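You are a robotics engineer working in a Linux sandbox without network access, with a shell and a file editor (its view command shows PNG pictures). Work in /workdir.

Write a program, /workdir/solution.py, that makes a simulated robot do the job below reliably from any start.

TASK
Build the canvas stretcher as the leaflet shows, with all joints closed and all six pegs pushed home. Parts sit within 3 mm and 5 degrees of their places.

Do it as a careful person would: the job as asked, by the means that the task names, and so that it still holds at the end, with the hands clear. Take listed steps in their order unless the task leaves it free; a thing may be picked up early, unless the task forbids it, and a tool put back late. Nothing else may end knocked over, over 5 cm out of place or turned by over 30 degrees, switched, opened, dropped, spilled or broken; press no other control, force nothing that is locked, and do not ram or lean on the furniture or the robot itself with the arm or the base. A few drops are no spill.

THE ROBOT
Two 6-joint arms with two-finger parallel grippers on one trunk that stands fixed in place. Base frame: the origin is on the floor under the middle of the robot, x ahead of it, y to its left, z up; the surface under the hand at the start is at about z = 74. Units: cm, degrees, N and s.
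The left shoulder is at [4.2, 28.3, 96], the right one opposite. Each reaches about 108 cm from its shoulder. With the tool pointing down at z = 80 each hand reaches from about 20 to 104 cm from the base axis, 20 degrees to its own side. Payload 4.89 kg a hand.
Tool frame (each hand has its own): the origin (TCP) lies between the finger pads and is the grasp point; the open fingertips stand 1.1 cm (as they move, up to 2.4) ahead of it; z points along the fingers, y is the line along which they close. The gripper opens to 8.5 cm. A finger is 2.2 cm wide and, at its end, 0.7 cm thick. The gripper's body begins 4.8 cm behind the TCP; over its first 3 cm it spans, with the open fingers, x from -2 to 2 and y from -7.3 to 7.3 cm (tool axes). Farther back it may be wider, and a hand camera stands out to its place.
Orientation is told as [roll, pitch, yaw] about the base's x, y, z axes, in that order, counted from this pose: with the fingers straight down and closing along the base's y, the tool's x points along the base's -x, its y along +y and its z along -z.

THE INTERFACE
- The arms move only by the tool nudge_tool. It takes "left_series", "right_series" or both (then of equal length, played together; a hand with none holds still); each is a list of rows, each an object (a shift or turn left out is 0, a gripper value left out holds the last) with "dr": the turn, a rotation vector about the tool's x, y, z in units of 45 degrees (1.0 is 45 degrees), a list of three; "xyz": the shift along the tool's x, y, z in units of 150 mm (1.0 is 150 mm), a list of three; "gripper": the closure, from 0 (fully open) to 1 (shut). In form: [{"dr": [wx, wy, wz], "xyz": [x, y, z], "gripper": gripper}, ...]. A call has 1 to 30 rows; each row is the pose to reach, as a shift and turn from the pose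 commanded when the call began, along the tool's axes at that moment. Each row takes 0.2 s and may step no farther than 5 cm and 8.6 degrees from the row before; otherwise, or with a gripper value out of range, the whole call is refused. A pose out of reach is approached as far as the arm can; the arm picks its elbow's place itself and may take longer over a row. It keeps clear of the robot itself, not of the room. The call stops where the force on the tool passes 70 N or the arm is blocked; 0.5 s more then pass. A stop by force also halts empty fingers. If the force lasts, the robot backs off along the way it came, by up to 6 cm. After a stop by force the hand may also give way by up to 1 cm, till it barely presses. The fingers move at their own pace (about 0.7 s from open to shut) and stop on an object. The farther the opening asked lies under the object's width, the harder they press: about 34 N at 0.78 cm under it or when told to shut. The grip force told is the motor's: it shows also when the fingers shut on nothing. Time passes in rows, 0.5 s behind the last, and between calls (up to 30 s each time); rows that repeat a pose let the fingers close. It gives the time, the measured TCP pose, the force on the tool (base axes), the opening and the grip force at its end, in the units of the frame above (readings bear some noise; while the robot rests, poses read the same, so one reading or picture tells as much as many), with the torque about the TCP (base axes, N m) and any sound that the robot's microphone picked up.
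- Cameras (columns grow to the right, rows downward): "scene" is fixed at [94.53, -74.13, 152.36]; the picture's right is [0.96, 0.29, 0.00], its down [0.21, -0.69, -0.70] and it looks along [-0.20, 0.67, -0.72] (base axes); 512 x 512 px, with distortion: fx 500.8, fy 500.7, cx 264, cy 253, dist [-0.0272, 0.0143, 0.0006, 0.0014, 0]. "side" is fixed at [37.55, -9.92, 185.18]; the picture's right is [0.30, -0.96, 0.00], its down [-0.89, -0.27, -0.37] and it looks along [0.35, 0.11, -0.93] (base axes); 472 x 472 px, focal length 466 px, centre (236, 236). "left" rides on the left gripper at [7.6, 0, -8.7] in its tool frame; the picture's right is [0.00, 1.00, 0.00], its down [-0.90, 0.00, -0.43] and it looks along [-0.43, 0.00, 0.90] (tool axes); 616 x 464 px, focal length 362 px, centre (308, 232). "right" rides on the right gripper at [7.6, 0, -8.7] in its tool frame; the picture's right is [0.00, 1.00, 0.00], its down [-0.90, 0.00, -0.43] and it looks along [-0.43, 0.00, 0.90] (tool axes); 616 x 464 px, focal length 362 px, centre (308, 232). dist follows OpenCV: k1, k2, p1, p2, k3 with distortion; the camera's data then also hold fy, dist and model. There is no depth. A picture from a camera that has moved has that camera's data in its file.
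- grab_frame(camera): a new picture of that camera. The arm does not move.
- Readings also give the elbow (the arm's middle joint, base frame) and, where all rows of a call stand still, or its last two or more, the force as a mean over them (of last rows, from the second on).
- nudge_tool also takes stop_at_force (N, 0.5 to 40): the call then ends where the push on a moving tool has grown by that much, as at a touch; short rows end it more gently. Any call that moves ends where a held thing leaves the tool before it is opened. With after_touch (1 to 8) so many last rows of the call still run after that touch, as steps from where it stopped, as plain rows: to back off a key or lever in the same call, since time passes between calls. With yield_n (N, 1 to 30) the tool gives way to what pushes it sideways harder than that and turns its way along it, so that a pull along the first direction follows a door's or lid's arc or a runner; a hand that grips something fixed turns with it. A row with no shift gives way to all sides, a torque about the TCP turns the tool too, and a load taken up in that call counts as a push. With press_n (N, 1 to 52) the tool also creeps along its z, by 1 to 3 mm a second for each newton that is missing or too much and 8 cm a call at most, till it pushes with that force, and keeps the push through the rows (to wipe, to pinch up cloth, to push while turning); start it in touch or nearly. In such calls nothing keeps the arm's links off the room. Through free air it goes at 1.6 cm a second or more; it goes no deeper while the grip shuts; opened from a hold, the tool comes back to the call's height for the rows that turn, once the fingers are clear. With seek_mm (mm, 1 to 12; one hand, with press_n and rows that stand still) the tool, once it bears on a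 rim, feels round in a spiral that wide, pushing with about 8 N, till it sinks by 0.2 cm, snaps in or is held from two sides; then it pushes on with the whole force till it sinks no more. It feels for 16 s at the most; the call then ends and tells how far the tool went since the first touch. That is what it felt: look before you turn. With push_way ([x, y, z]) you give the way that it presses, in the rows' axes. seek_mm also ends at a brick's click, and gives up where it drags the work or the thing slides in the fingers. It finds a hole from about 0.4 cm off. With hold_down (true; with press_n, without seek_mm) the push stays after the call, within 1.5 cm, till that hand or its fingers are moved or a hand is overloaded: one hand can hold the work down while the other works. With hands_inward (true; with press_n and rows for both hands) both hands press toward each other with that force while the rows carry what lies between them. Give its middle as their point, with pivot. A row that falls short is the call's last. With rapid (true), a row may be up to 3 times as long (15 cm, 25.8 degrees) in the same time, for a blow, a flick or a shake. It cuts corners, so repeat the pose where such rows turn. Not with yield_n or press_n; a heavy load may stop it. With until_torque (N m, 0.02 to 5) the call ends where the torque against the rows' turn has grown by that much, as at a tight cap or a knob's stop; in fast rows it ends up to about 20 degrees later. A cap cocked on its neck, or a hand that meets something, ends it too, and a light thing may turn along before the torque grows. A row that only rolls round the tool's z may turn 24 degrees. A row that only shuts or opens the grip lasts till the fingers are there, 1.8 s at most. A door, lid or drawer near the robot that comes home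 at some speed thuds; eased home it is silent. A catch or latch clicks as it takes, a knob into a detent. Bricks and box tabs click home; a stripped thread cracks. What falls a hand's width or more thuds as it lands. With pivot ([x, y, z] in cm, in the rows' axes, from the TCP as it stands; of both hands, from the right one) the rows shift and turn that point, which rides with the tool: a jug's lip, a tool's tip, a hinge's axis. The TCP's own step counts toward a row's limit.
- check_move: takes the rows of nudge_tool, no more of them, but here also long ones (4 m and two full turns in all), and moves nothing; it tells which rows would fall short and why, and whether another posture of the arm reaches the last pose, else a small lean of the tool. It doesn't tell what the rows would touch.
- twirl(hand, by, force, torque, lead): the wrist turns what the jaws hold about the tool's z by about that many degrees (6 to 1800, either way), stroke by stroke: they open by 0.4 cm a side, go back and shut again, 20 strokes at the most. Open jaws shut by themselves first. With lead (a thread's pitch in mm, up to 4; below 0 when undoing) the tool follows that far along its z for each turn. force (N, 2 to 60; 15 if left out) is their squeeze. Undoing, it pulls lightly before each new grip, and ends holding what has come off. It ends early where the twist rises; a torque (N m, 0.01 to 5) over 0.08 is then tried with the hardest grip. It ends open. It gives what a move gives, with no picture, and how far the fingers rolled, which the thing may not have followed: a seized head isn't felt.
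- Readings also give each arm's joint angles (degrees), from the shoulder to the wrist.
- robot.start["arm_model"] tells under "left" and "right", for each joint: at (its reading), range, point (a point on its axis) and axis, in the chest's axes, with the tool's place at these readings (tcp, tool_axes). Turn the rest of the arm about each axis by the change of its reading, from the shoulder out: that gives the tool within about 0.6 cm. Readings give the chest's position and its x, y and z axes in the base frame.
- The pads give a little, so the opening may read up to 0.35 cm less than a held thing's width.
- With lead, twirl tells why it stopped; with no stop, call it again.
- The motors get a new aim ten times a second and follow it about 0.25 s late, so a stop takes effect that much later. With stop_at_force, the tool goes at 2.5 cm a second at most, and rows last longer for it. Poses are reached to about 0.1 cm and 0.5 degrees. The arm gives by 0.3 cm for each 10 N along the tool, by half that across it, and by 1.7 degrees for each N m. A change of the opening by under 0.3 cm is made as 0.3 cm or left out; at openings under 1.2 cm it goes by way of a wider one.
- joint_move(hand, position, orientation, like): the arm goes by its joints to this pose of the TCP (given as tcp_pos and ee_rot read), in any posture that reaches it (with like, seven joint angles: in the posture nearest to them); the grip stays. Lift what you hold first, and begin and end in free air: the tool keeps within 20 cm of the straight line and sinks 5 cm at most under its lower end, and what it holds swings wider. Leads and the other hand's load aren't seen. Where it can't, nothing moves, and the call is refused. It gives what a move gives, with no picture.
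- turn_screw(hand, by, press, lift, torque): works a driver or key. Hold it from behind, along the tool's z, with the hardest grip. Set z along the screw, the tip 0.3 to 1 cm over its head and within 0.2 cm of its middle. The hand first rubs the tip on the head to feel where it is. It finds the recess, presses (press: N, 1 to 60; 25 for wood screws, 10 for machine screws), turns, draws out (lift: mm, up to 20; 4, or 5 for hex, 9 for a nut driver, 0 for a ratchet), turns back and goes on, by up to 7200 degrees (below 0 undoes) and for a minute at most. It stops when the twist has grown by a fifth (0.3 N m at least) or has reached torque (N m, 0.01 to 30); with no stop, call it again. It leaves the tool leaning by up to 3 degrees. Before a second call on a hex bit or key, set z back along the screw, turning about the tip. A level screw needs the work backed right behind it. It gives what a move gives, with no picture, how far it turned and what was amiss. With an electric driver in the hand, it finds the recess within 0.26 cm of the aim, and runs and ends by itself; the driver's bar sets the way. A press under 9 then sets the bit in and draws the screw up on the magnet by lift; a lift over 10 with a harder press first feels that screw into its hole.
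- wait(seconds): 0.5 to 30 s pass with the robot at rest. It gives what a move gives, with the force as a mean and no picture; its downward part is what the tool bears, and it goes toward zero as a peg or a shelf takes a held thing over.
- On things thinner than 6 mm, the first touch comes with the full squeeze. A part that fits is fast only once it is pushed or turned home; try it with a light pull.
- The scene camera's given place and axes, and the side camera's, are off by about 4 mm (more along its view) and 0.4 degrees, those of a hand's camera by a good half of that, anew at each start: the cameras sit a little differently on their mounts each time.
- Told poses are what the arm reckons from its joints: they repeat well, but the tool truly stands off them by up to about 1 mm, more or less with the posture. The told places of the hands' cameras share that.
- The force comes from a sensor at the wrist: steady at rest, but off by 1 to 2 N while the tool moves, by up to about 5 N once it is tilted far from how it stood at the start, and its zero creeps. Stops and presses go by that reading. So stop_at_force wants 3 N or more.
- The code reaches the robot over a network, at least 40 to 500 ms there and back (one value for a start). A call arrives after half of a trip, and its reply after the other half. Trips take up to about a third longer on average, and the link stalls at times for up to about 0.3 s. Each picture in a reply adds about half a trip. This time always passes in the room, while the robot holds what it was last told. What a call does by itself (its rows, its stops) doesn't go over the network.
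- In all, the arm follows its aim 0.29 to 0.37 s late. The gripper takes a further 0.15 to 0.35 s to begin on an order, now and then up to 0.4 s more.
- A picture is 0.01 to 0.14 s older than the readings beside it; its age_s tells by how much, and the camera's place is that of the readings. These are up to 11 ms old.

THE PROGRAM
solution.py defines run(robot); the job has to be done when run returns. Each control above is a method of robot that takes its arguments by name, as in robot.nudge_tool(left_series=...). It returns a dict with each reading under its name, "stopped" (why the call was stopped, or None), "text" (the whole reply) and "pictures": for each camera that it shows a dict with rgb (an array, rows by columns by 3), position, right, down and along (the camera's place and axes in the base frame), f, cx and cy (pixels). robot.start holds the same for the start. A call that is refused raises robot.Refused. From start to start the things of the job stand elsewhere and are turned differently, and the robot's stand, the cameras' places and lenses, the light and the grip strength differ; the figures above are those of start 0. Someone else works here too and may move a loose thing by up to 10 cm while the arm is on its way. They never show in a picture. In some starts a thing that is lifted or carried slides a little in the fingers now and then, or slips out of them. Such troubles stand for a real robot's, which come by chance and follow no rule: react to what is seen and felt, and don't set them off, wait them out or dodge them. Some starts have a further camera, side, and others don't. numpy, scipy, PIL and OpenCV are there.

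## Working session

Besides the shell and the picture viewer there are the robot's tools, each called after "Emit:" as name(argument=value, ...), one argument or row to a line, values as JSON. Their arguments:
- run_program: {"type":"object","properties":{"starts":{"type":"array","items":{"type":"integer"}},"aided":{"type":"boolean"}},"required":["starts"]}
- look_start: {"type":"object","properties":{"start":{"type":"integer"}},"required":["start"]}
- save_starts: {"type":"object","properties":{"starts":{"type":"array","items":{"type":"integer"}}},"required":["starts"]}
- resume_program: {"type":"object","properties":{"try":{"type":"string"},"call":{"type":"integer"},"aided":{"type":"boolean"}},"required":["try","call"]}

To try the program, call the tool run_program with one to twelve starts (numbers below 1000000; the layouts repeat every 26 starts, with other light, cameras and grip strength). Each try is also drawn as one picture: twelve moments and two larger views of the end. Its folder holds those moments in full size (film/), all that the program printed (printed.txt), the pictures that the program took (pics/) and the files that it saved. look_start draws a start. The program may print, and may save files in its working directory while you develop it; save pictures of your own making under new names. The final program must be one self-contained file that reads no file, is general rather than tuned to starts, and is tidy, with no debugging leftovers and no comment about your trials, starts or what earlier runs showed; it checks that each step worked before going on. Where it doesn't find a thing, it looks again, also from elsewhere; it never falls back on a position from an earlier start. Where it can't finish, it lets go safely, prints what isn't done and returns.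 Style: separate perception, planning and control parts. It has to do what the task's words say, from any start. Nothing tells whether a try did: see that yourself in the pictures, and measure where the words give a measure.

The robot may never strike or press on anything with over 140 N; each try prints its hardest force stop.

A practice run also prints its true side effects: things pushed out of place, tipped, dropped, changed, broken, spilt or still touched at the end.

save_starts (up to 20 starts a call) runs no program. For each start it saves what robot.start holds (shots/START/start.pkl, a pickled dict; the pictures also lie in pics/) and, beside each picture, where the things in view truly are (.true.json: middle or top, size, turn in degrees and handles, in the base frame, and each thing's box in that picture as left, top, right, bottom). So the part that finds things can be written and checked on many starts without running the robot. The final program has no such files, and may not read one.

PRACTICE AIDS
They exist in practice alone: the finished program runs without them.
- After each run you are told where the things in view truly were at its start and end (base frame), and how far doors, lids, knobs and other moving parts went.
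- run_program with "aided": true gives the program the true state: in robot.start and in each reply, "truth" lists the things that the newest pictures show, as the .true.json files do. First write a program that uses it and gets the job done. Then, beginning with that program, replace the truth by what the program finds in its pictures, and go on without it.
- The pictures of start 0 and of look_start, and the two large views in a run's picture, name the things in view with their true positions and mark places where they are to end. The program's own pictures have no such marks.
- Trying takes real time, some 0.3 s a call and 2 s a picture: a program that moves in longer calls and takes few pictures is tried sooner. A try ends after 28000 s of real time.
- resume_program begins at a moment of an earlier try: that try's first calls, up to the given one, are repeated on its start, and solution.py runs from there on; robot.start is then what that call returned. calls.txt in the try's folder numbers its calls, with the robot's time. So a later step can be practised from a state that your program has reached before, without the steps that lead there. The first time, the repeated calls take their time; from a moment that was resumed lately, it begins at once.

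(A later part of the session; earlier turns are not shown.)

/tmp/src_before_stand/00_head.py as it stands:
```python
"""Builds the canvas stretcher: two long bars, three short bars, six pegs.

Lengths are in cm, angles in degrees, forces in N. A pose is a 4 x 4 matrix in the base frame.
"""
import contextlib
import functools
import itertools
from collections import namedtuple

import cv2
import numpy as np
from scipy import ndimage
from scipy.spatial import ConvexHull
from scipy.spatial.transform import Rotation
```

```bash
cd /workdir; cat src/00_head.py src/10_geometry.py src/30_scene.py
```

```text
"""Builds the canvas stretcher: two long bars, three short bars, six pegs.

The hand cameras find the peg rack, the bars and the pegs. The pegs are stood aside, the first long
bar is laid against the rack as a backstop, the short bars and the second long bar are pushed on,
and the pegs are set and pressed home. Each step is checked by sight or touch; after any trouble
the board is surveyed anew and the work goes on from what is seen.

Lengths are in cm, angles in degrees, forces in N. A pose is a 4 x 4 matrix in the base frame.
"""
import contextlib
import functools
import itertools
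from collections import namedtuple

import cv2
import numpy as np
from scipy import ndimage
from scipy.spatial import ConvexHull
from scipy.spatial.transform import Rotation

# ======================================================================================
# Geometry and the sizes of things
# ======================================================================================

UP = np.array([0.0, 0.0, 1.0])
TOOL_DOWN = np.diag([-1.0, 1.0, -1.0])

TABLE_Z = 74.0
BOARD_LENGTH, BOARD_WIDTH, BOARD_THICK = 88.0, 32.0, 0.9
BAR_WIDTH, BAR_THICK = 3.4, 1.8
BOARD_Z = TABLE_Z + BOARD_THICK
BAR_Z, RACK_Z, RACK_OFFSET = BOARD_Z + BAR_THICK / 2, BOARD_Z + 1.7, 37.0
MORTISE_PITCH = 13.3
SHOULDER, TENON_HOLE, TENON_TIP = 8.6, 10.3, 11.75
ENTRY = TENON_TIP - SHOULDER
PEG_LENGTH, PEG_HEAD, PEG_RADIUS, SHANK_RADIUS = 2.8, 1.2, 0.7, 0.39


def unit(v):
    v = np.asarray(v, float)
    return v / np.maximum(np.linalg.norm(v, axis=-1, keepdims=True), 1e-12)


def cross(a, b):
    return np.array([a[1] * b[2] - a[2] * b[1], a[2] * b[0] - a[0] * b[2], a[0] * b[1] - a[1] * b[0]])


def turn(axis, degrees):
    return Rotation.from_rotvec(unit(axis) * np.radians(degrees)).as_matrix()


def make_pose(place=(0, 0, 0), axes=None):
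    pose = np.eye(4)
    pose[:3, 3] = place
    if axes is not None:
        pose[:3, :3] = axes
    return pose


def flat_pose(x, y, z, yaw=0.0):
    return make_pose((x, y, z), turn(UP, yaw))


def inverse(pose):
    return make_pose(-pose[:3, :3].T @ pose[:3, 3], pose[:3, :3].T)


def carry(pose, points):
    return np.asarray(points, float) @ pose[:3, :3].T + pose[:3, 3]


def shifted(pose, by):
    """The pose moved by a vector given in the base frame."""
    return make_pose(by) @ pose


def from_twist(twist):
    return make_pose(twist[:3], Rotation.from_rotvec(twist[3:], degrees=True).as_matrix())


def to_twist(pose):
    return np.r_[pose[:3, 3], Rotation.from_matrix(pose[:3, :3]).as_rotvec(degrees=True)]


def difference(a, b):
    """Distance and angle between two poses."""
    twist = to_twist(inverse(a) @ b)
    return np.linalg.norm(twist[:3]), np.linalg.norm(twist[3:])


def heading(v):
    return np.degrees(np.arctan2(v[1], v[0]))


def level(yaw):
    return np.array([np.cos(np.radians(yaw)), np.sin(np.radians(yaw)), 0.0])


def wrap(degrees, period=360.0):
    return (degrees + period / 2) % period - period / 2


def slope(v):
    """Angle between a unit vector and straight up."""
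    return np.degrees(np.arccos(np.clip(v[2], -1, 1)))


def circle(radius, height, count):
    angle = (np.arange(count) + 0.5) * 2 * np.pi / count
    return np.c_[radius * np.cos(angle), radius * np.sin(angle), np.full(count, height)]


class Shape:
    """A rigid body made of boxes (centre, half sizes), with round holes (x, y, z, radius)."""

    def __init__(self, name, boxes, holes=(), spacing=0.5):
        self.name = name
        self.boxes = [(np.array(c, float), np.array(h, float)) for c, h in boxes]
        self.holes = np.array(holes, float).reshape(-1, 4)
        self.corners = np.array([c + h * s for c, h in self.boxes
                                 for s in itertools.product((-1, 1), repeat=3)])
        self.edges = self._edge_samples(spacing)

    def _edge_samples(self, spacing):
        """Points on the box edges, each with its direction and its two faces' normals."""
        rows, eye = [], np.eye(3)
        for centre, half in self.boxes:
            for a, b, c in ((0, 1, 2), (1, 2, 0), (2, 0, 1)):
                reach = half[a] - 0.35
                if reach <= 0:
                    continue
                steps = np.linspace(-reach, reach, min(int(2 * reach / spacing) + 1, 60))
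                for sb, sc in itertools.product((-1, 1), repeat=2):
                    corner = centre + sb * half[b] * eye[b] + sc * half[c] * eye[c]
                    rows += [(corner + s * eye[a], eye[a], sb * eye[b], sc * eye[c]) for s in steps]
        return np.array(rows)

    def distance(self, local):
        """Signed distance of points given in the shape's own frame."""
        best = np.full(local.shape[:-1], np.inf)
        for centre, half in self.boxes:
            x, y, z = (np.abs(local[..., i] - centre[i]) - half[i] for i in range(3))
            outside = np.sqrt(np.maximum(x, 0) ** 2 + np.maximum(y, 0) ** 2 + np.maximum(z, 0) ** 2)
            best = np.minimum(best, outside + np.minimum(np.maximum(np.maximum(x, y), z), 0))
        return best

    def ray_entry(self, origin, rays):
        """How many ray lengths lie before the shape is met (inf for a miss), in its own frame."""
        best = np.full(len(rays), np.inf)
        scale = 1 / np.where(np.abs(rays) < 1e-9, 1e-9, rays)
        for centre, half in self.boxes:
            a, b = (centre - half - origin) * scale, (centre + half - origin) * scale
            near, far = np.minimum(a, b).max(1), np.maximum(a, b).min(1)
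            best = np.minimum(best, np.where((near < far) & (far > 0), near, np.inf))
        return best


LONG = Shape("long bar", [((0, 0, 0), (15.0, BAR_WIDTH / 2, BAR_THICK / 2))],
             [(k * MORTISE_PITCH, 0, BAR_THICK / 2, 0.41) for k in (-1, 0, 1)])
SHORT = Shape("short bar",
              [((0, 0, 0), (SHOULDER, BAR_WIDTH / 2, BAR_THICK / 2))]
              + [((k * (SHOULDER + TENON_TIP) / 2, 0, 0), ((TENON_TIP - SHOULDER) / 2, 1.2, 0.3)) for k in (-1, 1)],
              [(k * TENON_HOLE, 0, 0.3, 0.42) for k in (-1, 1)])
RACK = Shape("peg rack", [((0, 0, -0.85), (8.0, 4.5, 0.85))],
             [(6.0 * i, 2.5 * j, 0, 0.45) for i in (-1, 0, 1) for j in (-1, 1)])
BOARD = Shape("board", [((0, 0, -BOARD_THICK / 2), (BOARD_WIDTH / 2, BOARD_LENGTH / 2, BOARD_THICK / 2))])
PEG = Shape("peg", [((0, 0, PEG_LENGTH - PEG_HEAD / 2), (PEG_RADIUS, PEG_RADIUS, PEG_HEAD / 2)),
                    ((0, 0, 0.8), (SHANK_RADIUS, SHANK_RADIUS, 0.8))])


class Thing:
    """A shape at a pose. A bar's x runs along it; a peg's z runs from its tip to its head."""

    def __init__(self, shape, pose):
        self.shape, self.pose = shape, pose

    @property
    def pose(self):
        return self._pose

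    @pose.setter
    def pose(self, pose):
        corners = carry(pose, self.shape.corners)
        self._pose, self._inverse, self.bounds = pose, inverse(pose), (corners.min(0), corners.max(0))

    @property
    def middle(self):
        return carry(self.pose, (0, 0, PEG_LENGTH / 2) if self.shape is PEG else (0, 0, 0))

    @property
    def head(self):
        return carry(self.pose, (0, 0, PEG_LENGTH - PEG_HEAD / 2))

    @property
    def holes(self):
        return carry(self.pose, self.shape.holes[:, :3])

    def distance(self, points):
        return self.shape.distance(carry(self._inverse, points))

    def ray_entry(self, origin, rays):
        return self.shape.ray_entry(carry(self._inverse, origin), rays @ self.pose[:3, :3])


def top_at(point, things):
    """The height of the uppermost surface at a place."""
    origin = np.array([point[0], point[1], TABLE_Z + 20])
    return origin[2] - min([20.0] + [thing.ray_entry(origin, -UP[None])[0] for thing in things])


def peg_pose(head, axis):
    """A peg with the middle of its head at a place and its axis, from tip to head, as given."""
    side = unit(np.cross(UP if abs(axis[2]) < 0.9 else (0, 1, 0), axis))
    return make_pose(head - (PEG_LENGTH - PEG_HEAD / 2) * np.asarray(axis), np.c_[side, np.cross(axis, side), axis])


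def tip_reach(opening):
    """How far the fingertips stand ahead of the TCP."""
    return float(np.interp(opening, (0, 1.3, 2.3, 3.4, 4.7, 5.9, 7.2, 8.5),
                           (2.43, 2.45, 2.41, 2.33, 2.15, 1.92, 1.57, 1.1)))


def finger_boxes(opening):
    """One finger as (x half width, y from, y to, z from, z to): pad, its back, knuckle, links."""
    inner, tip = opening / 2, tip_reach(opening)
    outer = 6.3 + 0.15 * opening
    return [(1.1, inner, inner + 0.75, tip - 3.8, tip),
            (0.8, inner + 0.75, inner + 1.3, tip - 3.8, tip - 0.6),
            (1.9, inner, inner + 1.5, tip - 5.4, tip - 3.7),
            (1.4, inner + 1.3, inner + 3.2, tip - 5.9, tip - 4.3),
            (1.9, 0.6 * inner, (inner + 3.2 + outer) / 2, -7.5, tip - 5.9),
            (1.9, 0.0, outer, -10.0, min(tip - 7.4, -5.0))]


# ======================================================================================
# Perception: what is known of the scene, and how far the work has come
# ======================================================================================

class Scene:
    """The things as last seen.

    The site is the frame at the middle of the rack's inner face: x runs along that face,
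    y along the board. The stretcher is built there, with the rack as its backstop.
    """

    def __init__(self, rack):
        self.rack, self.bars, self.pegs = rack, [], []

    @property
    def site(self):
        return self.rack.pose @ make_pose((0, 4.5, -RACK_Z))

    @property
    def board(self):
        return Thing(BOARD, self.rack.pose @ make_pose((0, RACK_OFFSET, BOARD_Z - RACK_Z)))

    def on_site(self, points):
        return carry(inverse(self.site), points)

    def solids(self, *without):
        return [t for t in [self.rack] + self.bars if t not in without]

    def things(self, *without):
        return [t for t in [self.rack] + self.bars + self.pegs if t not in without]

    def peg_in(self, hole):
        """The peg that stands in a hole, if any."""
        for peg in self.pegs:
            tip = peg.pose[:3, 3] - hole
            if np.hypot(tip[0], tip[1]) < 0.6 and -2.2 < tip[2] < -0.2 and slope(peg.pose[:3, 2]) < 15:
                return peg
        return None

    def shut_in(self):
        """The short bars of a nearly closed frame, whose ends cannot be seen."""
        one, other = (bar for bar in self.bars if bar.shape is LONG)
        x, y, _ = carry(inverse(one.pose), other.middle)
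        if abs(x) > 1.0 or abs(abs(y) - 2 * TENON_HOLE) > 0.8 or abs(one.pose[:3, 0] @ other.pose[:3, 0]) < 0.998:
            return []
        between = (one.middle + other.middle) / 2
        return [bar for bar in self.bars if bar.shape is SHORT and abs(bar.pose[:3, 0] @ one.pose[:3, 1]) > 0.99
                and abs((between - bar.middle) @ one.pose[:3, 1]) < 4 and np.linalg.norm(between - bar.middle) < 15]

    def place(self, thing, pose):
        """Notes a thing's pose. Short bars that are shut in lie midway between the long ones."""
        thing.pose = pose
        one, other = (bar for bar in self.bars if bar.shape is LONG)
        between, across = (one.middle + other.middle) / 2, one.pose[:3, 1]
        for bar in self.shut_in():
            along = bar.pose[:3, 0]
            bar.pose = shifted(bar.pose, ((between - bar.middle) @ across) / (along @ across) * along)

    def is_joined(self, bar):
        return any(is_engaged(bar, other) or is_engaged(other, bar) for other in self.bars)

    def in_sight(self, things, view):
        """Whether a view shows enough of the things' edges to fit them."""
        return sum(match_edges(view, thing, self.things(thing), 0.1)[4] for thing in things) >= 18

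    def fit_flat(self, thing, views, reaches, spread=ON_LEVEL):
        spread = np.minimum(spread, ONLY_ACROSS) if thing in self.shut_in() else spread
        return fit_thing(laid_flat(thing), views, self.things(thing), spread, reaches)

    def fit_bar(self, bar, views):
        flat = self.fit_flat(bar, views, COARSE) if self.is_joined(bar) else (None, 0.0, 0)
        return flat if flat[1] > 0.45 else fit_loose_bar(bar, views, self.things(bar), self.board)

    def agrees_with(self, view, tolerance=1.0):
        """Whether the wood and peg colours in a view lie where the known things should be."""
        step = 4
        pixels = np.stack(np.meshgrid(*(np.arange(2, size - 2, step) for size in view.size)), -1)
        origin, rays = view.pose[:3, 3], view.rays(pixels)
        spots = self.on_site(view.on_plane(pixels, BAR_Z)).reshape(*pixels.shape[:2], 3)
        depth = view.depth(view.on_plane(pixels, BAR_Z)).reshape(pixels.shape[:2])
        watched = (view.shows(pixels) & (np.abs(spots[..., 0]) < 19) & (np.abs(spots[..., 1] - 32) < 50)
                   & (depth < 45))
        if not watched.any():
            return True
        area = (step * depth / view.focal[0]) ** 2
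        slack = int(np.ceil(0.5 / np.sqrt(np.median(area[watched]))))
        things = self.things()
        entries = np.array([thing.ray_entry(origin, rays) for thing in things]).reshape(-1, *depth.shape)
        front = np.where(np.isfinite(entries.min(0)), entries.argmin(0), -1)
        brown = ndimage.binary_opening(view.brown, np.ones((4, 4)))
        for mask, group, limit in ((view.wood, self.bars, 5.0 * tolerance), (brown, self.pegs, 0.6 * tolerance)):
            seen = mask[pixels[..., 1], pixels[..., 0]] & watched
            expected = np.isin(front, [things.index(thing) for thing in group])
            extra = seen & ~ndimage.binary_dilation(expected, np.ones((3, 3)), slack)
            lacking = watched & ~ndimage.binary_dilation(seen, np.ones((3, 3)), slack) & expected
            for wrong, most in ((extra, limit), (lacking, 2 * limit)):
                labels, count = ndimage.label(wrong)
                if count and ndimage.sum(area, labels, range(1, count + 1)).max() > most:
                    return False
        return True


def is_flat(bar):
    return abs(bar.middle[2] - BAR_Z) < 0.1 and slope(bar.pose[:3, 2]) < 2


def is_engaged(short, long):
    """Whether one of a short bar's tenons is in a mortise of a long bar."""
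    pose = inverse(long.pose) @ short.pose
    x, y, z = carry(pose, [(-TENON_TIP, 0, 0), (TENON_TIP, 0, 0)]).T
    inside = (np.abs(wrap(x, MORTISE_PITCH)) < 0.8) & (np.abs(x) < 15) & (np.abs(y) < 2.5) & (np.abs(z) < 0.5)
    inside &= y * np.sign(pose[1, 3]) < BAR_WIDTH / 2 - 0.2
    return short.shape is SHORT and long.shape is LONG and abs(pose[0, 0]) < 0.2 and bool(inside.any())


def facing(bar, direction):
    """A bar's pose, turned end for end if need be so that its x has the sense of a direction."""
    return bar.pose if bar.pose[:3, 0] @ direction >= 0 else bar.pose @ flat_pose(0, 0, 0, 180)


def near_pose(bar, pose, distance, degrees):
    apart, turned = difference(facing(bar, pose[:3, 0]), pose)
    return is_flat(bar) and apart < distance and turned < degrees


class Progress:
    """Which long bar is the first, which short bars are in it, and where the second one is.

    `frame` is the first long bar's pose with its y toward the short bars. A slot is -1, 0 or 1
    and counts the mortises along that frame's x.
    """

    def __init__(self, scene):
        self.scene = scene
        options = [(bar, bar.pose @ flat_pose(0, 0, 0, yaw))
                   for bar in scene.bars if bar.shape is LONG for yaw in (0, 180)]
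        self.first, self.frame = min(options, key=lambda option: self._rank(*option))
        self.shorts = self._joined(self.first, self.frame)
        self.second = next(bar for bar, _ in options if bar is not self.first)
        self.loose_shorts = [bar for bar in scene.bars if bar.shape is SHORT and bar not in self.shorts.values()]

    def _joined(self, bar, frame):
        joined = {}
        for short in self.scene.bars if is_flat(bar) else ():
            if short.shape is SHORT and is_flat(short):
                pose = inverse(frame) @ facing(short, frame[:3, 1])
                x, y, _ = carry(pose, (-TENON_HOLE, 0, 0))
                slot = int(np.round(x / MORTISE_PITCH))
                if (abs(slot) <= 1 and abs(x - slot * MORTISE_PITCH) < 0.4 and -0.8 < y < ENTRY - 0.2
                        and abs(heading(pose[:3, 0]) - 90) < 8):
                    joined[slot] = short
        return joined

    def _rank(self, bar, frame):
        pegs = sum(self.scene.peg_in(hole) is not None for hole in bar.holes)
        x, y, _ = self.scene.on_site(bar.middle)
        turned = 1 - frame[:3, 1] @ self.scene.site[:3, 1]
        return -len(self._joined(bar, frame)), pegs == 0, np.hypot(0.3 * x, y) + 4 * turned

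    def slot_pose(self, slot, gap=0.0):
        """A short bar in a slot, its x toward the first long bar, its shoulder `gap` short of it."""
        return self.frame @ flat_pose(slot * MORTISE_PITCH, TENON_HOLE + gap, 0, -90)

    def gap(self, slot):
        return carry(inverse(self.frame), self.shorts[slot].middle)[1] - TENON_HOLE

    def tips(self):
        """Where the free tenon tips are, across and along, against their places in a true frame."""
        tips = [carry(inverse(self.frame) @ facing(self.shorts[slot], self.frame[:3, 1]), (TENON_TIP, 0, 0))
                for slot in (-1, 0, 1)]
        return np.array(tips)[:, :2] - [(slot * MORTISE_PITCH, TENON_HOLE + TENON_TIP) for slot in (-1, 0, 1)]

    def second_holes(self):
        """Where the second long bar's holes are, across and along, against a true frame's."""
        holes = carry(inverse(self.frame) @ facing(self.second, self.frame[:3, 0]), LONG.holes[:, :3])
        return holes[:, :2] - [(slot * MORTISE_PITCH, 2 * TENON_HOLE) for slot in (-1, 0, 1)]

    def second_within(self, across, along):
        off = np.abs(self.second_holes()).max(0)
        return len(self.shorts) == 3 and is_flat(self.second) and off[0] < across and off[1] < along

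    def lean(self):
        """How far the closed frame is out of square, as a shift of the second long bar along the first."""
        along = unit(self.frame[:3, 0] + facing(self.second, self.frame[:3, 0])[:3, 0])
        return 2 * TENON_HOLE * np.mean([facing(bar, self.frame[:3, 1])[:3, 0] @ along for bar in self.shorts.values()])

    def peg_holes(self):
        """The six holes in the leaflet's order, each as (name, bar, place)."""
        return [((side, slot), bar, carry(facing(bar, self.frame[:3, 0]), LONG.holes[slot + 1, :3]))
                for side, bar in (("first", self.first), ("second", self.second)) for slot in (0, -1, 1)]

    def spare_pegs(self):
        set_in = [self.scene.peg_in(hole) for _, _, hole in self.peg_holes()]
        return [peg for peg in self.scene.pegs if peg not in set_in]

    def stray_pegs(self):
        """The spare pegs that have fallen over or are where the stretcher is to be built."""
        racked = [self.scene.peg_in(hole) for hole in self.scene.rack.holes]
        return [peg for peg in self.spare_pegs() if peg not in racked
                and (slope(peg.pose[:3, 2]) > 10 or self.scene.on_site(peg.middle)[1] > -3.6)]

    def score(self):
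        """A count that grows with every step of the work."""
        pegs = 2 * len(self.scene.pegs) - len(self.stray_pegs()) - len(self.spare_pegs())
        return pegs + len(self.shorts) + self.second_within(0.5, 0.3)
```

```bash
cd /workdir; cat src/50_planner.py
```

```text
# ======================================================================================
# Planning: grasps, places and viewpoints
# ======================================================================================

Grasp = namedtuple("Grasp", "cost tool held opening width")
Transfer = namedtuple("Transfer", "arm thing grasp goal")
Stroke = namedtuple("Stroke", "arm start way opening")

OPEN = 8.5
BUILDING_ZONE = 31.5


@functools.lru_cache(maxsize=None)
def hand_points(opening):
    """Points on the fingers, the gripper's body and the camera, in the tool frame."""
    boxes = [((-half, half), (side * y0, side * y1), (z0, z1), step) for side in (-1, 1)
             for (half, y0, y1, z0, z1), step in zip(finger_boxes(opening), (0.4, 0.55, 0.8, 0.8, 1.3, 1.3))]
    boxes += [((-3.5, 3.5), (-3.5, 3.5), (-20, -10), 1.8), ((-5.3, -3), (-2.5, 2.5), (-12, -8.3), 1.3),
              ((5, 8.4), (-2.5, 2.5), (-10.4, -8.0), 1.2), ((6, 9.8), (-2.5, 2.5), (-12.5, -10.2), 1.3)]
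    points = []
    for *spans, step in boxes:
        grids = [np.linspace(a, b, int(np.ceil(abs(b - a) / step)) + 1) for a, b in spans]
        box = np.stack(np.meshgrid(*grids, indexing="ij"), -1)
        skin = np.ones(box.shape[:3], bool)
        skin[1:-1, 1:-1, 1:-1] = False
        points.append(box[skin])
    return np.concatenate(points)


def body_points(shape):
    return np.r_[shape.corners, shape.edges[::2, 0]]


def room(points, things, enough=3.0):
    """The least distance from the points to the things, counted up to `enough`."""
    if len(points):
        columns = np.ascontiguousarray(points.T)
        low, high = columns.min(1), columns.max(1)
        for thing in things:
            least, most = thing.bounds
            if (least - high).max() < enough and (low - most).max() < enough:
                enough = min(enough, thing.distance(points).min())
    return enough


def by_fingertips(point, axes, width, corner=0.0):
    """The tool pose that brings the fingertips' middle, or a place `corner` along their x, to a point."""
    return make_pose(point - axes @ (corner, 0, tip_reach(width)), axes)


def bar_grasps(bar, offsets):
    """Grasps across a bar, at offsets from its middle of which the first is preferred.

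    A bar that leans sideways can also be taken with upright fingers, from edge to edge.
    """
    frames = [(bar.pose, BAR_WIDTH, 0.0)]
    if abs(bar.pose[2, 1]) > 0.15:
        frames.append((flat_pose(*bar.middle, heading(bar.pose[:3, 0])), BAR_WIDTH + 0.35, 6.0))
    for (frame, width, extra), offset, yaw, tilt, height, margin in itertools.product(
            frames, offsets, (0, 180), (0, -15, 15, -30, 30), (0.25, 0.6), (2.0, 1.0)):
        tips = np.array([offset, 0, height - BAR_THICK / 2 + 1.1 * abs(np.sin(np.radians(tilt)))])
        grip = by_fingertips(tips, tool_pose((0, 0, 0), yaw, tilt)[:3, :3], width)
        cost = extra + 0.3 * abs(offset - offsets[0]) + abs(tilt) / 15 + 4 * height + 1.2 * (margin < 2)
        yield Grasp(cost, frame @ grip, inverse(grip), width + margin, width)


def peg_grasp(peg, cost, point, axes, corner, width):
    tool = by_fingertips(point, axes, width, corner)
    return [Grasp(cost + extra, tool, inverse(tool) @ peg.pose, width + margin, width)
            for margin, extra in ((1.6, 0.0), (0.8, 1.5))]


def head_grasps(peg):
    """Grasps of a peg's head from its top, with the fingers ending short of the shank."""
    for yaw, tilt in itertools.product(range(0, 360, 15), (0, -12, 12, -24, 24, -36, 36)):
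        axes = peg.pose[:3, :3] @ tool_pose((0, 0, 0), yaw, tilt)[:3, :3]
        sunk = 1.1 * (1 - abs(tilt) / 45) * np.tan(np.radians(abs(tilt)))
        corner = np.sign(axes[:, 0] @ -peg.pose[:3, 2]) * (1.1 - sunk / np.sin(np.radians(abs(tilt)))) if tilt else 0.0
        point = carry(peg.pose, (0, 0, PEG_LENGTH - PEG_HEAD + 0.22 + sunk))
        yield from peg_grasp(peg, abs(tilt) / 10, point, axes, corner, 2 * PEG_RADIUS)


def raising_grasps(peg):
    """Slanted grasps of a lying peg's head, from which a quarter turn stands it upright."""
    for tilt, cost in ((50, 0.0), (45, 0.5)):
        axes = tool_pose((0, 0, 0), heading(peg.pose[:3, 2]), tilt)[:3, :3]
        point = carry(peg.pose, (0, 0, PEG_LENGTH - 0.35)) - (PEG_RADIUS - 0.17) * UP
        yield from peg_grasp(peg, cost, point, axes, -1.1 * np.sign(axes[2, 0]), 2 * PEG_RADIUS)


def lifting_grasps(peg):
    """Grasps from above of a lying peg, across its head or its shank, or from end to end."""
    along = heading(peg.pose[:3, 2])
    for yaw, tilt, corner in itertools.product((0, 180, 90, -90), (0, -15, 15, -30, 30), (0, -0.65, 0.65)):
        endwise = yaw % 180 != 0
        axes = tool_pose((0, 0, 0), along + yaw, tilt)[:3, :3]
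        point = peg.middle if endwise else carry(peg.pose, (0, 0, PEG_LENGTH - PEG_HEAD / 2))
        point = point + (0.17 - PEG_RADIUS + 1.1 * abs(axes[2, 0]) + corner * axes[2, 0]) * UP
        if point[2] < peg.middle[2] - 0.2:
            yield from peg_grasp(peg, abs(tilt) / 10 + abs(corner) + 3 * endwise, point, axes, corner,
                                 PEG_LENGTH if endwise else 2 * PEG_RADIUS)
        if not (endwise or tilt or corner):
            point = carry(peg.pose, (0, 0, 0.3)) - 0.5 * UP
            yield from peg_grasp(peg, 4.0, point, axes, 0.0, 2 * SHANK_RADIUS)


def shank_grasps(peg):
    """Grasps from above of a peg that stands on its head."""
    for yaw, tilt in itertools.product(range(0, 360, 15), (0, -20, 20)):
        axes = tool_pose((0, 0, 0), yaw, tilt)[:3, :3]
        point = carry(peg.pose, (0, 0, 1.35 - 1.1 * abs(axes[2, 0])))
        yield from peg_grasp(peg, abs(tilt) / 10, point, axes, 0.0, 2 * SHANK_RADIUS)


def upright_poses(places):
    """A peg standing with its tip at each of the (cost, point) places, under every turn."""
    return [(cost, flat_pose(*point, yaw)) for cost, point in places for yaw in range(0, 360, 15)]


def toppling_poses(lying):
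    """A peg on the rim of its head, leaning so far that it will fall into a lying pose."""
    axis = -np.cos(np.radians(50)) * UP + np.sin(np.radians(50)) * lying[:3, 2]
    pose = peg_pose(Thing(PEG, lying).head + 0.16 * UP + 0.3 * lying[:3, 2], axis)
    return [pose @ flat_pose(0, 0, 0, spin) for spin in range(0, 360, 15)]


def rising_way(tool):
    """The way straight up, kept between the finger pads."""
    return unit(UP - tool[2, 1] * tool[:3, 1])


def tool_yaw(tool):
    return heading(tool[:3, 1]) - 90


def sighting(arm, point, distance, yaw, tilt=0.0, row=-8.0):
    """The tool pose whose camera has a point at a distance, `row` degrees below the picture's middle."""
    tool = tool_pose((0, 0, 0), yaw, tilt)
    spot = distance * np.array([0, np.sin(np.radians(row)), np.cos(np.radians(row))])
    return shifted(tool, point - carry(tool @ arm.mount.told, spot))


def within_reach(arm, tool):
    """The pose, drawn into the arm's reach as far as it takes, and how far that is."""
    inward = level(heading(arm.reach.base - tool[:3, 3])) * np.sign(arm.reach.radius(tool[:3, 3]) - 50)
    for pull in range(0, 100):
        if arm.reach.spare(shifted(tool, pull * inward)) > 0.5:
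            return shifted(tool, pull * inward), pull
    return tool, np.inf


def calibration_poses(arm, point):
    """Views of one point under many wrist turns and from several distances."""
    poses = []
    for roll, distance, row in ((-90, 25, -20), (-140, 19, -8), (-45, 19, -8), (0, 17, 5),
                                (45, 19, -8), (140, 19, -8), (90, 25, -20), (0, 28, 10)):
        yaw = tool_yaw(arm.reach.with_roll(point, -UP, roll))
        poses.append(within_reach(arm, sighting(arm, point, distance, yaw, 0, row))[0])
    return [pose for pose in poses if arm.reach.reaches(pose)]


class Planner:
    """Chooses grasps, places and viewpoints that the arms reach without touching anything else."""

    def __init__(self, scene):
        self.scene = scene
        self.variety = 0.0
        self.dice = np.random.default_rng(0)

    def whim(self):
        """A random cost that makes plans differ from those that have failed."""
        return self.variety * self.dice.random()

    def trespass(self, points):
        """How far points reach into the space kept for the leaflet, or beyond the board's end."""
        x, y, z = self.scene.on_site(points).T
        leaflet = np.minimum(x - 20.0 - 0.45 * (z - TABLE_Z), np.minimum(y + 2, 104 - z))
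        return max(0.0, leaflet.max(), y.max() - 88)

    def safe_height(self, *without):
        return 1.3 + max([RACK_Z + PEG_HEAD] + [thing.bounds[1][2] for thing in self.scene.things(*without)])

    def hand_cost(self, arm, tool, openings, without):
        """What speaks against having the hand at a pose; inf where it cannot be there."""
        if not arm.reach.reaches(tool):
            return np.inf
        points = carry(tool, np.concatenate([hand_points(round(opening, 1)) for opening in openings]))
        low = points[points[:, 2] < self.safe_height() + 1.0]
        if len(low) and min(low[:, 2].min() - TABLE_Z, self.scene.board.distance(low).min()) < 0.1:
            return np.inf
        free = room(low, self.scene.things(*without), 1.0)
        if free < 0.14:
            return np.inf
        return (4 * (1 - free) + 3 * self.trespass(points) + max(0.0, 1.5 - arm.reach.spare(tool))
                + max(0.0, abs(arm.reach.roll(tool)) - 140) / 30)

    def standing_cost(self, arm, tool, openings, without):
        """The cost of coming down to a pose from above, and of having the hand there at these openings."""
        if not arm.reach.reaches(shifted(tool, 6 * UP)):
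            return np.inf
        return self.hand_cost(arm, tool, openings, without)

    def fits(self, thing, pose):
        return room(carry(pose, body_points(thing.shape)), self.scene.things(thing), 1.0) > 0.3

    def usable(self, arm, thing, grasps, most):
        """The grasps that an arm can take, the best first, and not many more than `most`."""
        found = []
        grasps = [grasp._replace(cost=grasp.cost + self.whim()) for grasp in grasps]
        for grasp in sorted(grasps, key=lambda g: g.cost):
            if len(found) >= most and grasp.cost > found[most - 1].cost:
                break
            cost = self.standing_cost(arm, grasp.tool, (grasp.opening, grasp.width), [thing])
            if cost < np.inf:
                cost += abs(arm.reach.roll(grasp.tool) - arm.reach.roll(arm.pose)) / 150
                found = sorted(found + [grasp._replace(cost=grasp.cost + cost)], key=lambda g: g.cost)
        return found

    def transfer(self, arm, thing, grasps, goals, sliding=False):
        """The best pair of a grasp and one of the (cost, pose) goals, or None."""
        best, lowest = None, np.inf
        grasps, known = self.usable(arm, thing, grasps, 120 if len(goals) > 2 else 500), {}
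        for goal_cost, goal in sorted(((cost + self.whim(), goal) for cost, goal in goals), key=lambda goal: goal[0]):
            for grasp in grasps:
                if goal_cost + grasp.cost >= lowest:
                    break
                tool = goal @ inverse(grasp.held)
                key = (grasp.opening, *np.round(100 * tool[:3]).flat)
                if key not in known:
                    known[key] = self.standing_cost(arm, tool, (grasp.opening, grasp.width), [thing])
                if goal_cost + grasp.cost + known[key] >= lowest:
                    continue
                turning = abs(arm.reach.roll(tool) - arm.reach.roll(grasp.tool))
                cost = goal_cost + grasp.cost + known[key] + turning / 100
                if sliding and cost < lowest:
                    way = arm.reach.between(grasp.tool, tool, 1.5, 10.0)
                    cost += max(self.hand_cost(arm, pose, (grasp.width,), [thing]) for pose in way)
                    cost += np.inf if turning > 120 else 0
                if cost < lowest:
                    best, lowest = Transfer(arm, thing, grasp, goal), cost
        return best

    def bar_places(self, bar, taker=None, shunned=None):
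        """Free places for a bar as (cost, pose): where `taker` gets it, or out of the building zone."""
        places, others = [], self.scene.things(bar)
        for x, y, yaw in itertools.product(range(-12, 13, 3), range(8, 70, 2), (0, 45, 90, 135)):
            pose = self.scene.site @ flat_pose(x, y, BAR_Z, yaw)
            across, along, _ = self.scene.on_site(carry(pose, bar.shape.corners)).T
            if across.max() > 17 or across.min() < -20 or along.max() > 78:
                continue
            if taker is None and along.min() < BUILDING_ZONE + 1:
                continue
            if taker is not None and taker.reach.spare(tool_pose(pose[:3, 3] + 8 * UP, 0)) < 1.5:
                continue
            body = carry(pose, body_points(bar.shape))
            free = room(body, others)
            if free > 1.2 and (shunned is None or room(body, [shunned], 5.0) > 4.5):
                cost = 1.5 * (3 - free) + np.linalg.norm(pose[:3, 3] - bar.middle) / 20
                cost += max(0.0, -across.min() - 15) / 3 + (y / 10 if taker is None else 0)
                places += [(cost, pose), (cost, pose @ flat_pose(0, 0, 0, 180))]
        return places

    def waiting_places(self, peg):
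        """Places round the rack where a peg may stand until it is needed, as (cost, point)."""
        spots = [(side * x, y, across + along) for side in (-1, 1)
                 for x, across in ((10.4, 0.0), (12.4, 1.5), (14.4, 0.5))
                 for y, along in ((-4.8, 0.3), (-7.3, 1.5), (-9.8, 0.0))]
        spots += [(x, -10.5, 2.0) for x in (-7.0, -3.5, 0.0, 3.5, 7.0)]
        places = []
        for x, y, cost in spots:
            point = carry(self.scene.site, (x, y, BOARD_Z))
            free = room(point[None] + 1.7 * UP, self.scene.things(peg, self.scene.rack))
            if free > 1.9 and np.linalg.norm(point - peg.middle) > 2:
                places.append((cost + 2 * (3 - free) + np.linalg.norm(point - peg.middle) / 40, point))
        return places

    def peg_places(self, arm, peg):
        """Open places on the board as (cost, point), well within an arm's reach."""
        places, others = [], self.scene.things(peg)
        for x, y in itertools.product(range(-9, 10, 3), range(5, 68, 3)):
            point = carry(self.scene.site, (x, y, BOARD_Z))
            free, away = room(point[None] + UP, others, 6.0), np.linalg.norm(point - peg.middle)
            if free > 2.8 and away > 2 and arm.reach.spare(tool_pose(point + 10 * UP, 0)) > 1:
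                places.append((6 - free + abs(x) / 6 + away / 25, point))
        return sorted(places, key=lambda place: place[0])[:25]

    def lying_places(self, arm, peg):
        """Poses in which a peg lies in the open so that the arm can raise it, as (cost, pose)."""
        places = []
        for (cost, point), yaw in itertools.product(self.peg_places(arm, peg), (-110, -80, -55, 55, 80, 110)):
            lying = Thing(PEG, peg_pose(point + PEG_RADIUS * UP, -level(heading(point - arm.reach.base) + yaw)))
            raising = min(self.standing_cost(arm, grasp.tool, (grasp.opening,), [peg]) + grasp.cost
                          for grasp in raising_grasps(lying))
            if raising < np.inf:
                places.append((cost + raising, lying.pose))
        return sorted(places, key=lambda place: place[0])[:40]

    def open_ways(self, arm, thing):
        """Level directions that lead a thing toward open space within an arm's reach, the best first."""
        scene, options = self.scene, []
        body = carry(thing.pose, body_points(thing.shape))
        walls = scene.things(thing) + [scene.board] * bool(thing.middle[2] < BOARD_Z + 0.55)
        limit = max(14.0 + self.variety / 2, abs(scene.on_site(thing.middle)[0]) + (1 if thing.shape is PEG else -1))

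        def stretch(point):
            return max(0.0, -arm.reach.spare(tool_pose(point + 8 * UP, 0)))

        for yaw in range(0, 360, 15 if thing.shape is PEG else 180):
            along = level(heading(thing.pose[:3, 1]) + yaw)
            ahead = thing.middle + 5 * along
            free = [room(body + step * along, walls) for step in (1.5, 3.0, 4.5)]
            if abs(scene.on_site(ahead)[0]) < limit and free[0] > -0.2 and stretch(ahead) < stretch(thing.middle) + 2:
                options.append((self.whim() + stretch(ahead) / 2 - 2 * np.mean(free), along))
        return [along for _, along in sorted(options, key=lambda option: option[0])]

    def stroke(self, arm, thing, ways, length):
        """A stroke of the fingertips that moves a thing by a length along one of the ways, or None.

        The fingertips push from behind the thing, or, where they cannot get there, bear on its top.
        They are spread for a bar's side, and shut for its end or for a peg.
        """
        is_peg = thing.shape is PEG
        moved = [thing] + [peg for peg in self.scene.pegs if np.linalg.norm(peg.middle - thing.middle) < 2.5]
        body, centre = carry(thing.pose, body_points(thing.shape)), thing.head if is_peg else thing.middle
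        for on_top, along in itertools.product((False, True), ways):
            if on_top and is_peg and abs(along @ thing.pose[:3, 2]) > 0.5:
                continue
            broadside = not is_peg and abs(along @ thing.pose[:3, 0]) < 0.5
            opening, spins, aside = (5.0, (0, 180), 2.0) if broadside else (0.0, (0, 180, 90, -90), 0.5)
            gap = 0.0 if on_top else 1.7 - ((body - centre) @ along).min()
            height = thing.bounds[1][2] - 0.4 if on_top else max(thing.bounds[0][2], thing.middle[2] - 0.8) + 0.2
            way = (length + 1.1 * (not on_top)) * along
            for tilt, spin, side in itertools.product((0, -20, 20, -33, 33), spins, (0, -aside, aside)):
                axes = tool_pose((0, 0, 0), heading(along) + spin, tilt)[:3, :3]
                point = centre * (1, 1, 0) - gap * along + side * cross(UP, along) + height * UP
                start = by_fingertips(point, axes, opening, -1.1 * np.sign(tilt and axes[2, 0]))
                checks = [(start, moved * on_top), (shifted(start, way / 2), moved), (shifted(start, way), moved)]
                if all(self.standing_cost(arm, pose, (opening,), without) < np.inf for pose, without in checks):
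                    return Stroke(arm, start, way, opening)
        return None

    def viewpoint(self, arm, point, distance, yaw, row=-8.0, avoid=None):
        """The reachable pose nearest to the wanted sighting of a point, or None.

        With `avoid`, a camera place, the point is to be seen from quite another side.
        """
        options = []
        for turned, tilt, lower, farther in itertools.product(
                range(-180, 180, 30), (0, -15, 15, -30, 30), (0, 10), (0, 5)):
            tool = sighting(arm, point, distance + farther, yaw + turned, tilt, row + lower)
            cost = abs(turned) / 60 + abs(tilt) / 8 + lower / 5 + farther / 4
            if avoid is not None:
                apart = unit(carry(tool, arm.mount.told[:3, 3]) - point) @ unit(avoid - point)
                cost += max(0.0, 35 - np.degrees(np.arccos(np.clip(apart, -1, 1)))) / 2
            options.append((cost, tool))
        best, lowest, floor = None, np.inf, self.safe_height()
        for cost, tool in sorted(options, key=lambda option: option[0]):
            if cost >= lowest:
                break
            points = carry(tool, hand_points(OPEN))
            if arm.reach.reaches(tool) and points[:, 2].min() > floor:
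                cost += 3 * self.trespass(points)
                if cost < lowest:
                    best, lowest = tool, cost
        return best

    def survey_poses(self, builder, helper):
        """Views from high above that cover the board twice over, as (arm, pose)."""
        site, views = self.scene.site, []
        for y, way in ((-3, -90), (11, -90), (24, -90), (37, -90),
                       (14, 90), (30, 90), (42, 90), (54, 90), (66, 90), (58, -90)):
            point = carry(site, (0, y, BAR_Z)) + self.variety * self.dice.uniform(-1, 0, 3)
            yaw = heading(site[:3, 0]) + way
            options = [(arm, *within_reach(arm, sighting(arm, point, 35, yaw, 0, -12))) for arm in (builder, helper)]
            arm, pose, _ = min(options, key=lambda option: option[2] + 3 * (option[0] is helper))
            if arm.reach.reaches(pose):
                views.append((arm, pose))
        return sorted(views, key=lambda view: view[0] is builder)

    def resting_pose(self, arm):
        """A pose drawn back toward the shoulder, as far from the board's middle as the room allows."""
        poses = [arm.reach.with_roll(arm.reach.base + 31 * level(arm.first_heading + more) + 14 * UP, -UP, 0.0)
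                 for more in arm.reach.side * np.arange(0, 26, 5)]
        roomy = [pose for pose in poses if -25 < self.scene.on_site(pose[:3, 3])[1] < 78]
        return (roomy or poses[:1])[-1]
```

```bash
cd /workdir; awk '$2>540 && $2<800' runs/039_start5012/calls.txt | awk '{printf "%s:%s:%s  ", $1,$2,substr($4,1,1)}'; echo; ls runs/039_start5012/pics | grep png | tr '\n' ' '; cat dev/trace.py; cat dev/lg.sh
```

```text
301:542.0:n  302:543.1:n  303:544.3:n  304:545.4:n  305:546.5:n  306:550.6:n  307:552.7:n  308:554.4:n  309:556.0:n  310:560.1:n  311:564.7:n  312:564.7:g  313:566.4:n  314:567.5:n  315:568.8:n  316:569.9:n  317:571.0:n  318:572.7:n  319:575.4:n  320:576.6:n  321:577.7:n  322:578.8:n  323:579.9:n  324:582.0:n  325:583.8:n  326:586.9:n  327:588.0:n  328:589.1:n  329:590.2:n  330:591.4:n  331:595.7:n  332:598.2:n  333:599.9:n  334:601.2:n  335:607.0:n  336:607.0:g  337:608.8:n  338:610.6:n  339:616.7:n  340:620.2:n  341:620.3:g  342:621.9:n  343:622.0:g  344:628.3:n  345:628.4:g  346:633.4:n  347:636.7:n  348:636.8:g  349:638.6:n  350:638.6:g  351:640.4:n  352:640.5:g  353:642.2:n  354:642.3:g  355:648.3:n  356:648.4:g  357:650.4:n  358:650.5:g  359:652.0:n  360:652.1:g  361:663.0:n  362:664.7:n  363:671.0:n  364:674.6:n  365:674.7:g  366:676.5:n  367:676.6:g  368:683.0:n  369:683.0:g  370:688.0:n  371:691.3:n  372:691.4:g  373:693.1:n  374:693.2:g  375:695.0:n  376:695.1:g  377:697.0:n  378:697.1:g  379:703.1:n  380:703.1:g  381:704.9:n  382:705.0:g  383:706.5:n  384:706.6:g  385:717.5:n  386:719.2:n  387:725.6:n  388:729.1:n  389:729.2:g  390:731.0:n  391:731.1:g  392:737.5:n  393:737.6:g  394:742.6:n  395:745.7:n  396:745.8:g  397:747.5:n  398:747.6:g  399:749.4:n  400:749.5:g  401:751.0:n  402:751.1:g  403:757.1:n  404:757.2:g  405:758.9:n  406:759.0:g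  407:760.6:n  408:760.6:g  409:771.2:n  410:772.9:n  411:779.2:n  412:782.8:n  413:782.9:g  414:784.4:n  415:784.5:g  416:790.1:n  417:790.2:g  418:795.6:n  419:798.7:n  420:798.8:g  
000_left.png 000_right.png 000_scene.png 000_side.png 002_right.png 006_right.png 009_right.png 011_right.png 014_right.png 016_right.png 019_right.png 021_right.png 024_right.png 028_left.png 030_left.png 033_left.png 037_right.png 040_right.png 042_right.png 044_right.png 047_right.png 049_right.png 051_right.png 055_left.png 058_left.png 060_left.png 063_left.png 065_left.png 068_left.png 070_left.png 073_left.png 077_right.png 080_right.png 097_right.png 108_right.png 110_right.png 114_right.png 123_right.png 130_right.png 132_right.png 135_right.png 151_right.png 161_right.png 164_right.png 166_right.png 174_right.png 180_right.png 183_right.png 185_right.png 201_right.png 211_right.png 213_right.png 232_right.png 251_right.png 252_right.png 271_right.png 273_right.png 289_right.png 297_right.png 299_right.png 307_right.png 309_right.png 310_right.png 329_right.png 332_right.png 335_left.png 355_right.png 381_right.png 386_left.png 388_left.png 390_left.png 393_right.png 395_right.png 398_right.png 400_right.png 402_right.png 404_right.png 406_right.png 412_left.png 414_left.png 416_left.png 419_right.png 421_right.png 423_right.png 425_right.png 427_right.png 429_right.png 431_right.png 437_left.png 439_left.png 441_left.png 444_right.png 446_right.png 448_right.png 450_right.png 453_right.png 455_right.png 457_right.png 462_left.png 464_left.png 466_left.png 470_right.png 472_right.png 474_right.png 476_right.png 478_right.png 480_right.png 482_right.png 487_left.png 489_left.png 492_left.png 495_right.png 497_right.png 499_right.png 501_right.png 503_right.png 505_right.png 507_right.png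 513_left.png 515_left.png 517_left.png 520_right.png 522_right.png 524_right.png 526_right.png 528_right.png 530_right.png 532_right.png 538_left.png 540_left.png 542_left.png 545_right.png 547_right.png 549_right.png 551_right.png 553_right.png 555_right.png 557_right.png 563_left.png 565_left.png 567_left.png 570_right.png 572_right.png 574_right.png 576_right.png 578_right.png 580_right.png 582_right.png 588_left.png 590_left.png 592_left.png 595_right.png 597_right.png 599_right.png 601_right.png 603_right.png 605_right.png 607_right.png 613_left.png 615_left.png 617_left.png 620_right.png 622_right.png 624_right.png 626_right.png 628_right.png 630_right.png 632_right.png 637_left.png 639_left.png 642_left.png 645_right.png 647_right.png 649_right.png 651_right.png 653_right.png 655_right.png 657_right.png 
import pickle, time, traceback, sys, resource
np.set_printoptions(precision=3,suppress=True,linewidth=200)
def fmt(t):
    p=getattr(t,'pose',t)
    if getattr(t,'shape',None) is PEG: return f"[{t.middle.round(2)} axis {p[:3,2].round(2)}]"
    return f"[{p[0,3]:.2f} {p[1,3]:.2f} {p[2,3]:.2f} yaw {heading(p[:3,0]):.2f}"+(f" p {np.degrees(np.arcsin(p[2,0])):.1f} r {np.degrees(np.arcsin(p[2,1])):.1f}]" if p[2,2]<0.9999 else ']')
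_S={'n':0,'calls':0,'depth':0,'truth':None,'t0':time.time()}
_LOG=open('log.txt','w'); _print=print
def _say(*a): _print(f"{_S['calls']:4d} "+'  '*_S['depth']+' '.join(str(x) for x in a),file=_LOG,flush=True)
def print(*a):
    _say(*a); _print(_S['calls'],*[str(x)[:70] for x in a])
def _terr(t):
    if not _S['truth']: return ''
    c=[x for x in _S['truth'] if t.shape.name.split()[0] in x['name']]
    if not c: return ''
    x=min(c,key=lambda x:np.linalg.norm(np.subtract(x['centre'],t.middle))); return f"err {np.round(t.middle-x['centre'],2)} tilt {x['tilt']}"
_T={'pic':0,'move':0}
def _pic(self,camera):
    t0=time.time(); r=self.robot.grab_frame(camera=camera); _T['pic']+=time.time()-t0; _S['calls']+=1; _S['truth']=r.get('truth'); p=r['pictures'][camera]
    if camera in self.arms:
        arm=self.arms[camera]; _S['n']+=1
        pickle.dump({'pic':p,'last':{k:v for k,v in self.readings.items() if k!='pictures'},'mount':(arm.mount.told,arm.mount.correction),'gains':self.gains[camera],'hand':camera,'truth':r.get('truth'),
          'things':[(t.shape.name,t.pose) for t in _S['w'].scene.things()] if _S['w'].scene else []},open(f'snap_{_S["n"]}.pkl','wb'))
    return p
Station.picture=_pic
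_play0=Arm._play
def _play1(self,poses,opening=None,**o):
    _S['calls']+=1
    t0=time.time(); f0=self.force
    try: r=_play0(self,poses,opening,**o)
    finally:
        _T['move']+=time.time()-t0
        st=self.station.readings
        if st['stopped'] or 'as far as' in st['text'] or 'press_n' in o or (o and np.linalg.norm(self.force-f0)>2.5):
            _say('·',self.name,{k:v for k,v in o.items() if k!='push_way'},(st['stopped'] or ('SHORT' if 'as far as' in st['text'] else ''))[:_S.setdefault('cut',[22]*9999).pop(0) if st['stopped'] else 9],'dF',self.force-f0,'miss',to_twist(self.pose)[:3]-poses[-1][:3,3],'w',self.opening, st.get('heard') or '')
        elif st.get('heard'): _say('· HEARD',st['heard'])
    return r
Arm._play=_play1
def _wrap(cls,name,pre=None,post=None):
    f=getattr(cls,name)
    def g(self,*a,**k):
        _S['w']=getattr(self,'worker',self if isinstance(self,Worker) else _S.get('w'))
        if pre: _say('>',name,pre(self,*a,**k))
        _S['depth']+=bool(pre)
        try: r=f(self,*a,**k)
        finally: _S['depth']-=bool(pre)
        if post: _say('<',name,f"#{_S['n']}",post(self,r,*a,**k))
        return r
    setattr(cls,name,g)
_wrap(Worker,'set_up',lambda s:'')
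_wrap(Worker,'calibrate',None,lambda s,r,arm,t:f"{arm.name} {r} {to_twist(arm.mount.correction)} {fmt(t)}")
_wrap(Worker,'survey',lambda s:'',lambda s,r:'\n          '.join(['']+[t.shape.name+fmt(t) for t in s.scene.solids()]+[' '.join(f'{t.middle.round(1)}/{slope(t.pose[:3,2]):.0f}' for t in s.scene.pegs)]))
_wrap(Worker,'inspect',None,lambda s,r,arm,t,y:f"{arm.name} {t.shape.name} {fmt(t)} {_terr(t)}")
_wrap(Worker,'take',None,lambda s,r,t:f"{t.arm.name} w {t.arm.opening} open {t.grasp.opening:.1f} cost {t.grasp.cost:.1f} at {t.arm.pose[:3,3]} yaw {tool_yaw(t.arm.pose):.0f} lean {slope(-t.arm.pose[:3,2]):.0f} F {t.arm.force}")
_wrap(Arm,'grip',None,lambda s,r,o:f'{o} -> {s.opening}') if 0 else None
_wrap(Worker,'put_down',None,lambda s,r,g:fmt(g))
_wrap(Worker,'recover',lambda s:f'w {s.active and s.active.opening} '+(traceback.format_exc() if sys.exc_info()[0] not in (None,Trouble) else ''))
for _n in ('park','bring','stand_peg','lay_out_peg','nudge','clear_round'): _wrap(Job,_n,lambda s,t,*a:t.shape.name+fmt(t))
_wrap(Job,'set_peg',lambda s,p,h,hs:str(hs))
_wrap(Worker,'stand',None,lambda s,r,g:fmt(g)+f' F {s.active.force}')
_wrap(Job,'seat_first',lambda s,st,seat:fmt(st.frame)+fmt(seat))
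def _state(s,*a,**k):
    st=Progress(s.scene); o=f"A {fmt(inverse(s.scene.site)@st.frame)} rack {fmt(s.scene.rack)} gaps { {k:round(float(st.gap(k)),3) for k in st.shorts} }"
    if len(st.shorts)==3: o+=f" tips {st.tips()[:,0].round(2).tolist()}"
    if st.second_within(3,8): o+=f" B {st.second_holes().T.round(2).tolist()}"
    if st.second_within(0.7,1): o+=f" lean {st.lean():.3f}"
    return o
_wrap(Job,'square_up',lambda s:'')
_wrap(Job,'review',None,_state)
_wrap(Job,'join_short',lambda s,b,slot:slot,_state)
_wrap(Job,'close_gap',lambda s,st,slot:f'{slot} {st.gap(slot):.2f}')
_wrap(Job,'join_second',lambda s:'')
_wrap(Job,'swing_short',lambda s,st,slot,by:f"{slot} {by:.3f}")
_wrap(Job,'line_up',None,lambda s,r,b,p,w:to_twist(inverse(w())@b.pose))
_wrap(Job,'press_peg',lambda s,n,b,p:n)
_wrap(Arm,'press',lambda s,f,*a:f'{f} at {s.pose[:3,3]}',lambda s,r,f,*a:f'{r[:3,3]} F {s.force}')
_fhp=fit_held_peg
def fit_held_peg(peg,view):
    r=_fhp(peg,view); _say('held peg',f"#{_S['n']}",'tip moved',(r.pose[:3,3]-peg.pose[:3,3])@view.tool[:3,:3],'axis',(r.pose[:3,2]-peg.pose[:3,2])@view.tool[:3,:3]); return r
_run0=run
def run(robot):
    try:
        _run0(robot)
        if _S.get('last_survey',True) and _S['w'].scene:
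            try: _S['w'].survey(); _say(_state(_S['w']),[_S['w'].scene.peg_in(h) is not None for _,_,h in Progress(_S['w'].scene).peg_holes()])
            except Trouble as e: _say('END SURVEY',e)
            _S['w'].withdraw()
    finally: _print('real time',round(time.time()-_S['t0'])); _say('real time',round(time.time()-_S['t0']),'pictures',_S['n'],{k:round(v) for k,v in _T.items()},'cpu',round(time.process_time()),'MB',resource.getrusage(0).ru_maxrss//1024)
#!/bin/bash
# lg.sh RUN from to : compact log between call numbers
awk -v a=${2:-0} -v b=${3:-99999} '{ if ($1 ~ /^[0-9]+$/) n=$1; if (n>=a && n<=b) print }' /workdir/runs/$1/log.txt | grep -v -E '^ {10}(peg rack|long bar|short bar)|> recover $|> survey $' | cut -c1-${W:-190}
```

View /workdir/runs/039_start5012/film/07_575s.png

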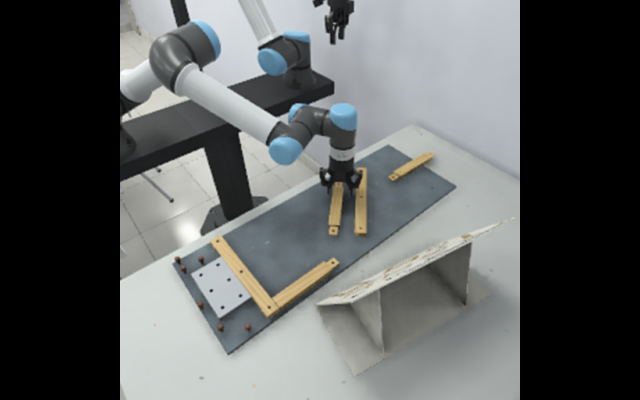

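```bash
cd /workdir/runs/039_start5012/pics; python3 -c "
from PIL import Image
ims=[Image.open(f) for f in ['355_right.png','381_right.png','393_right.png','395_right.png']]
W=Image.new('RGB',(1232,928))
for i,m in enumerate(ims): W.paste(m,((i%2)*616,(i//2)*464))
W.save('/workdir/view/a.png')"
```

```text
(no output)
```

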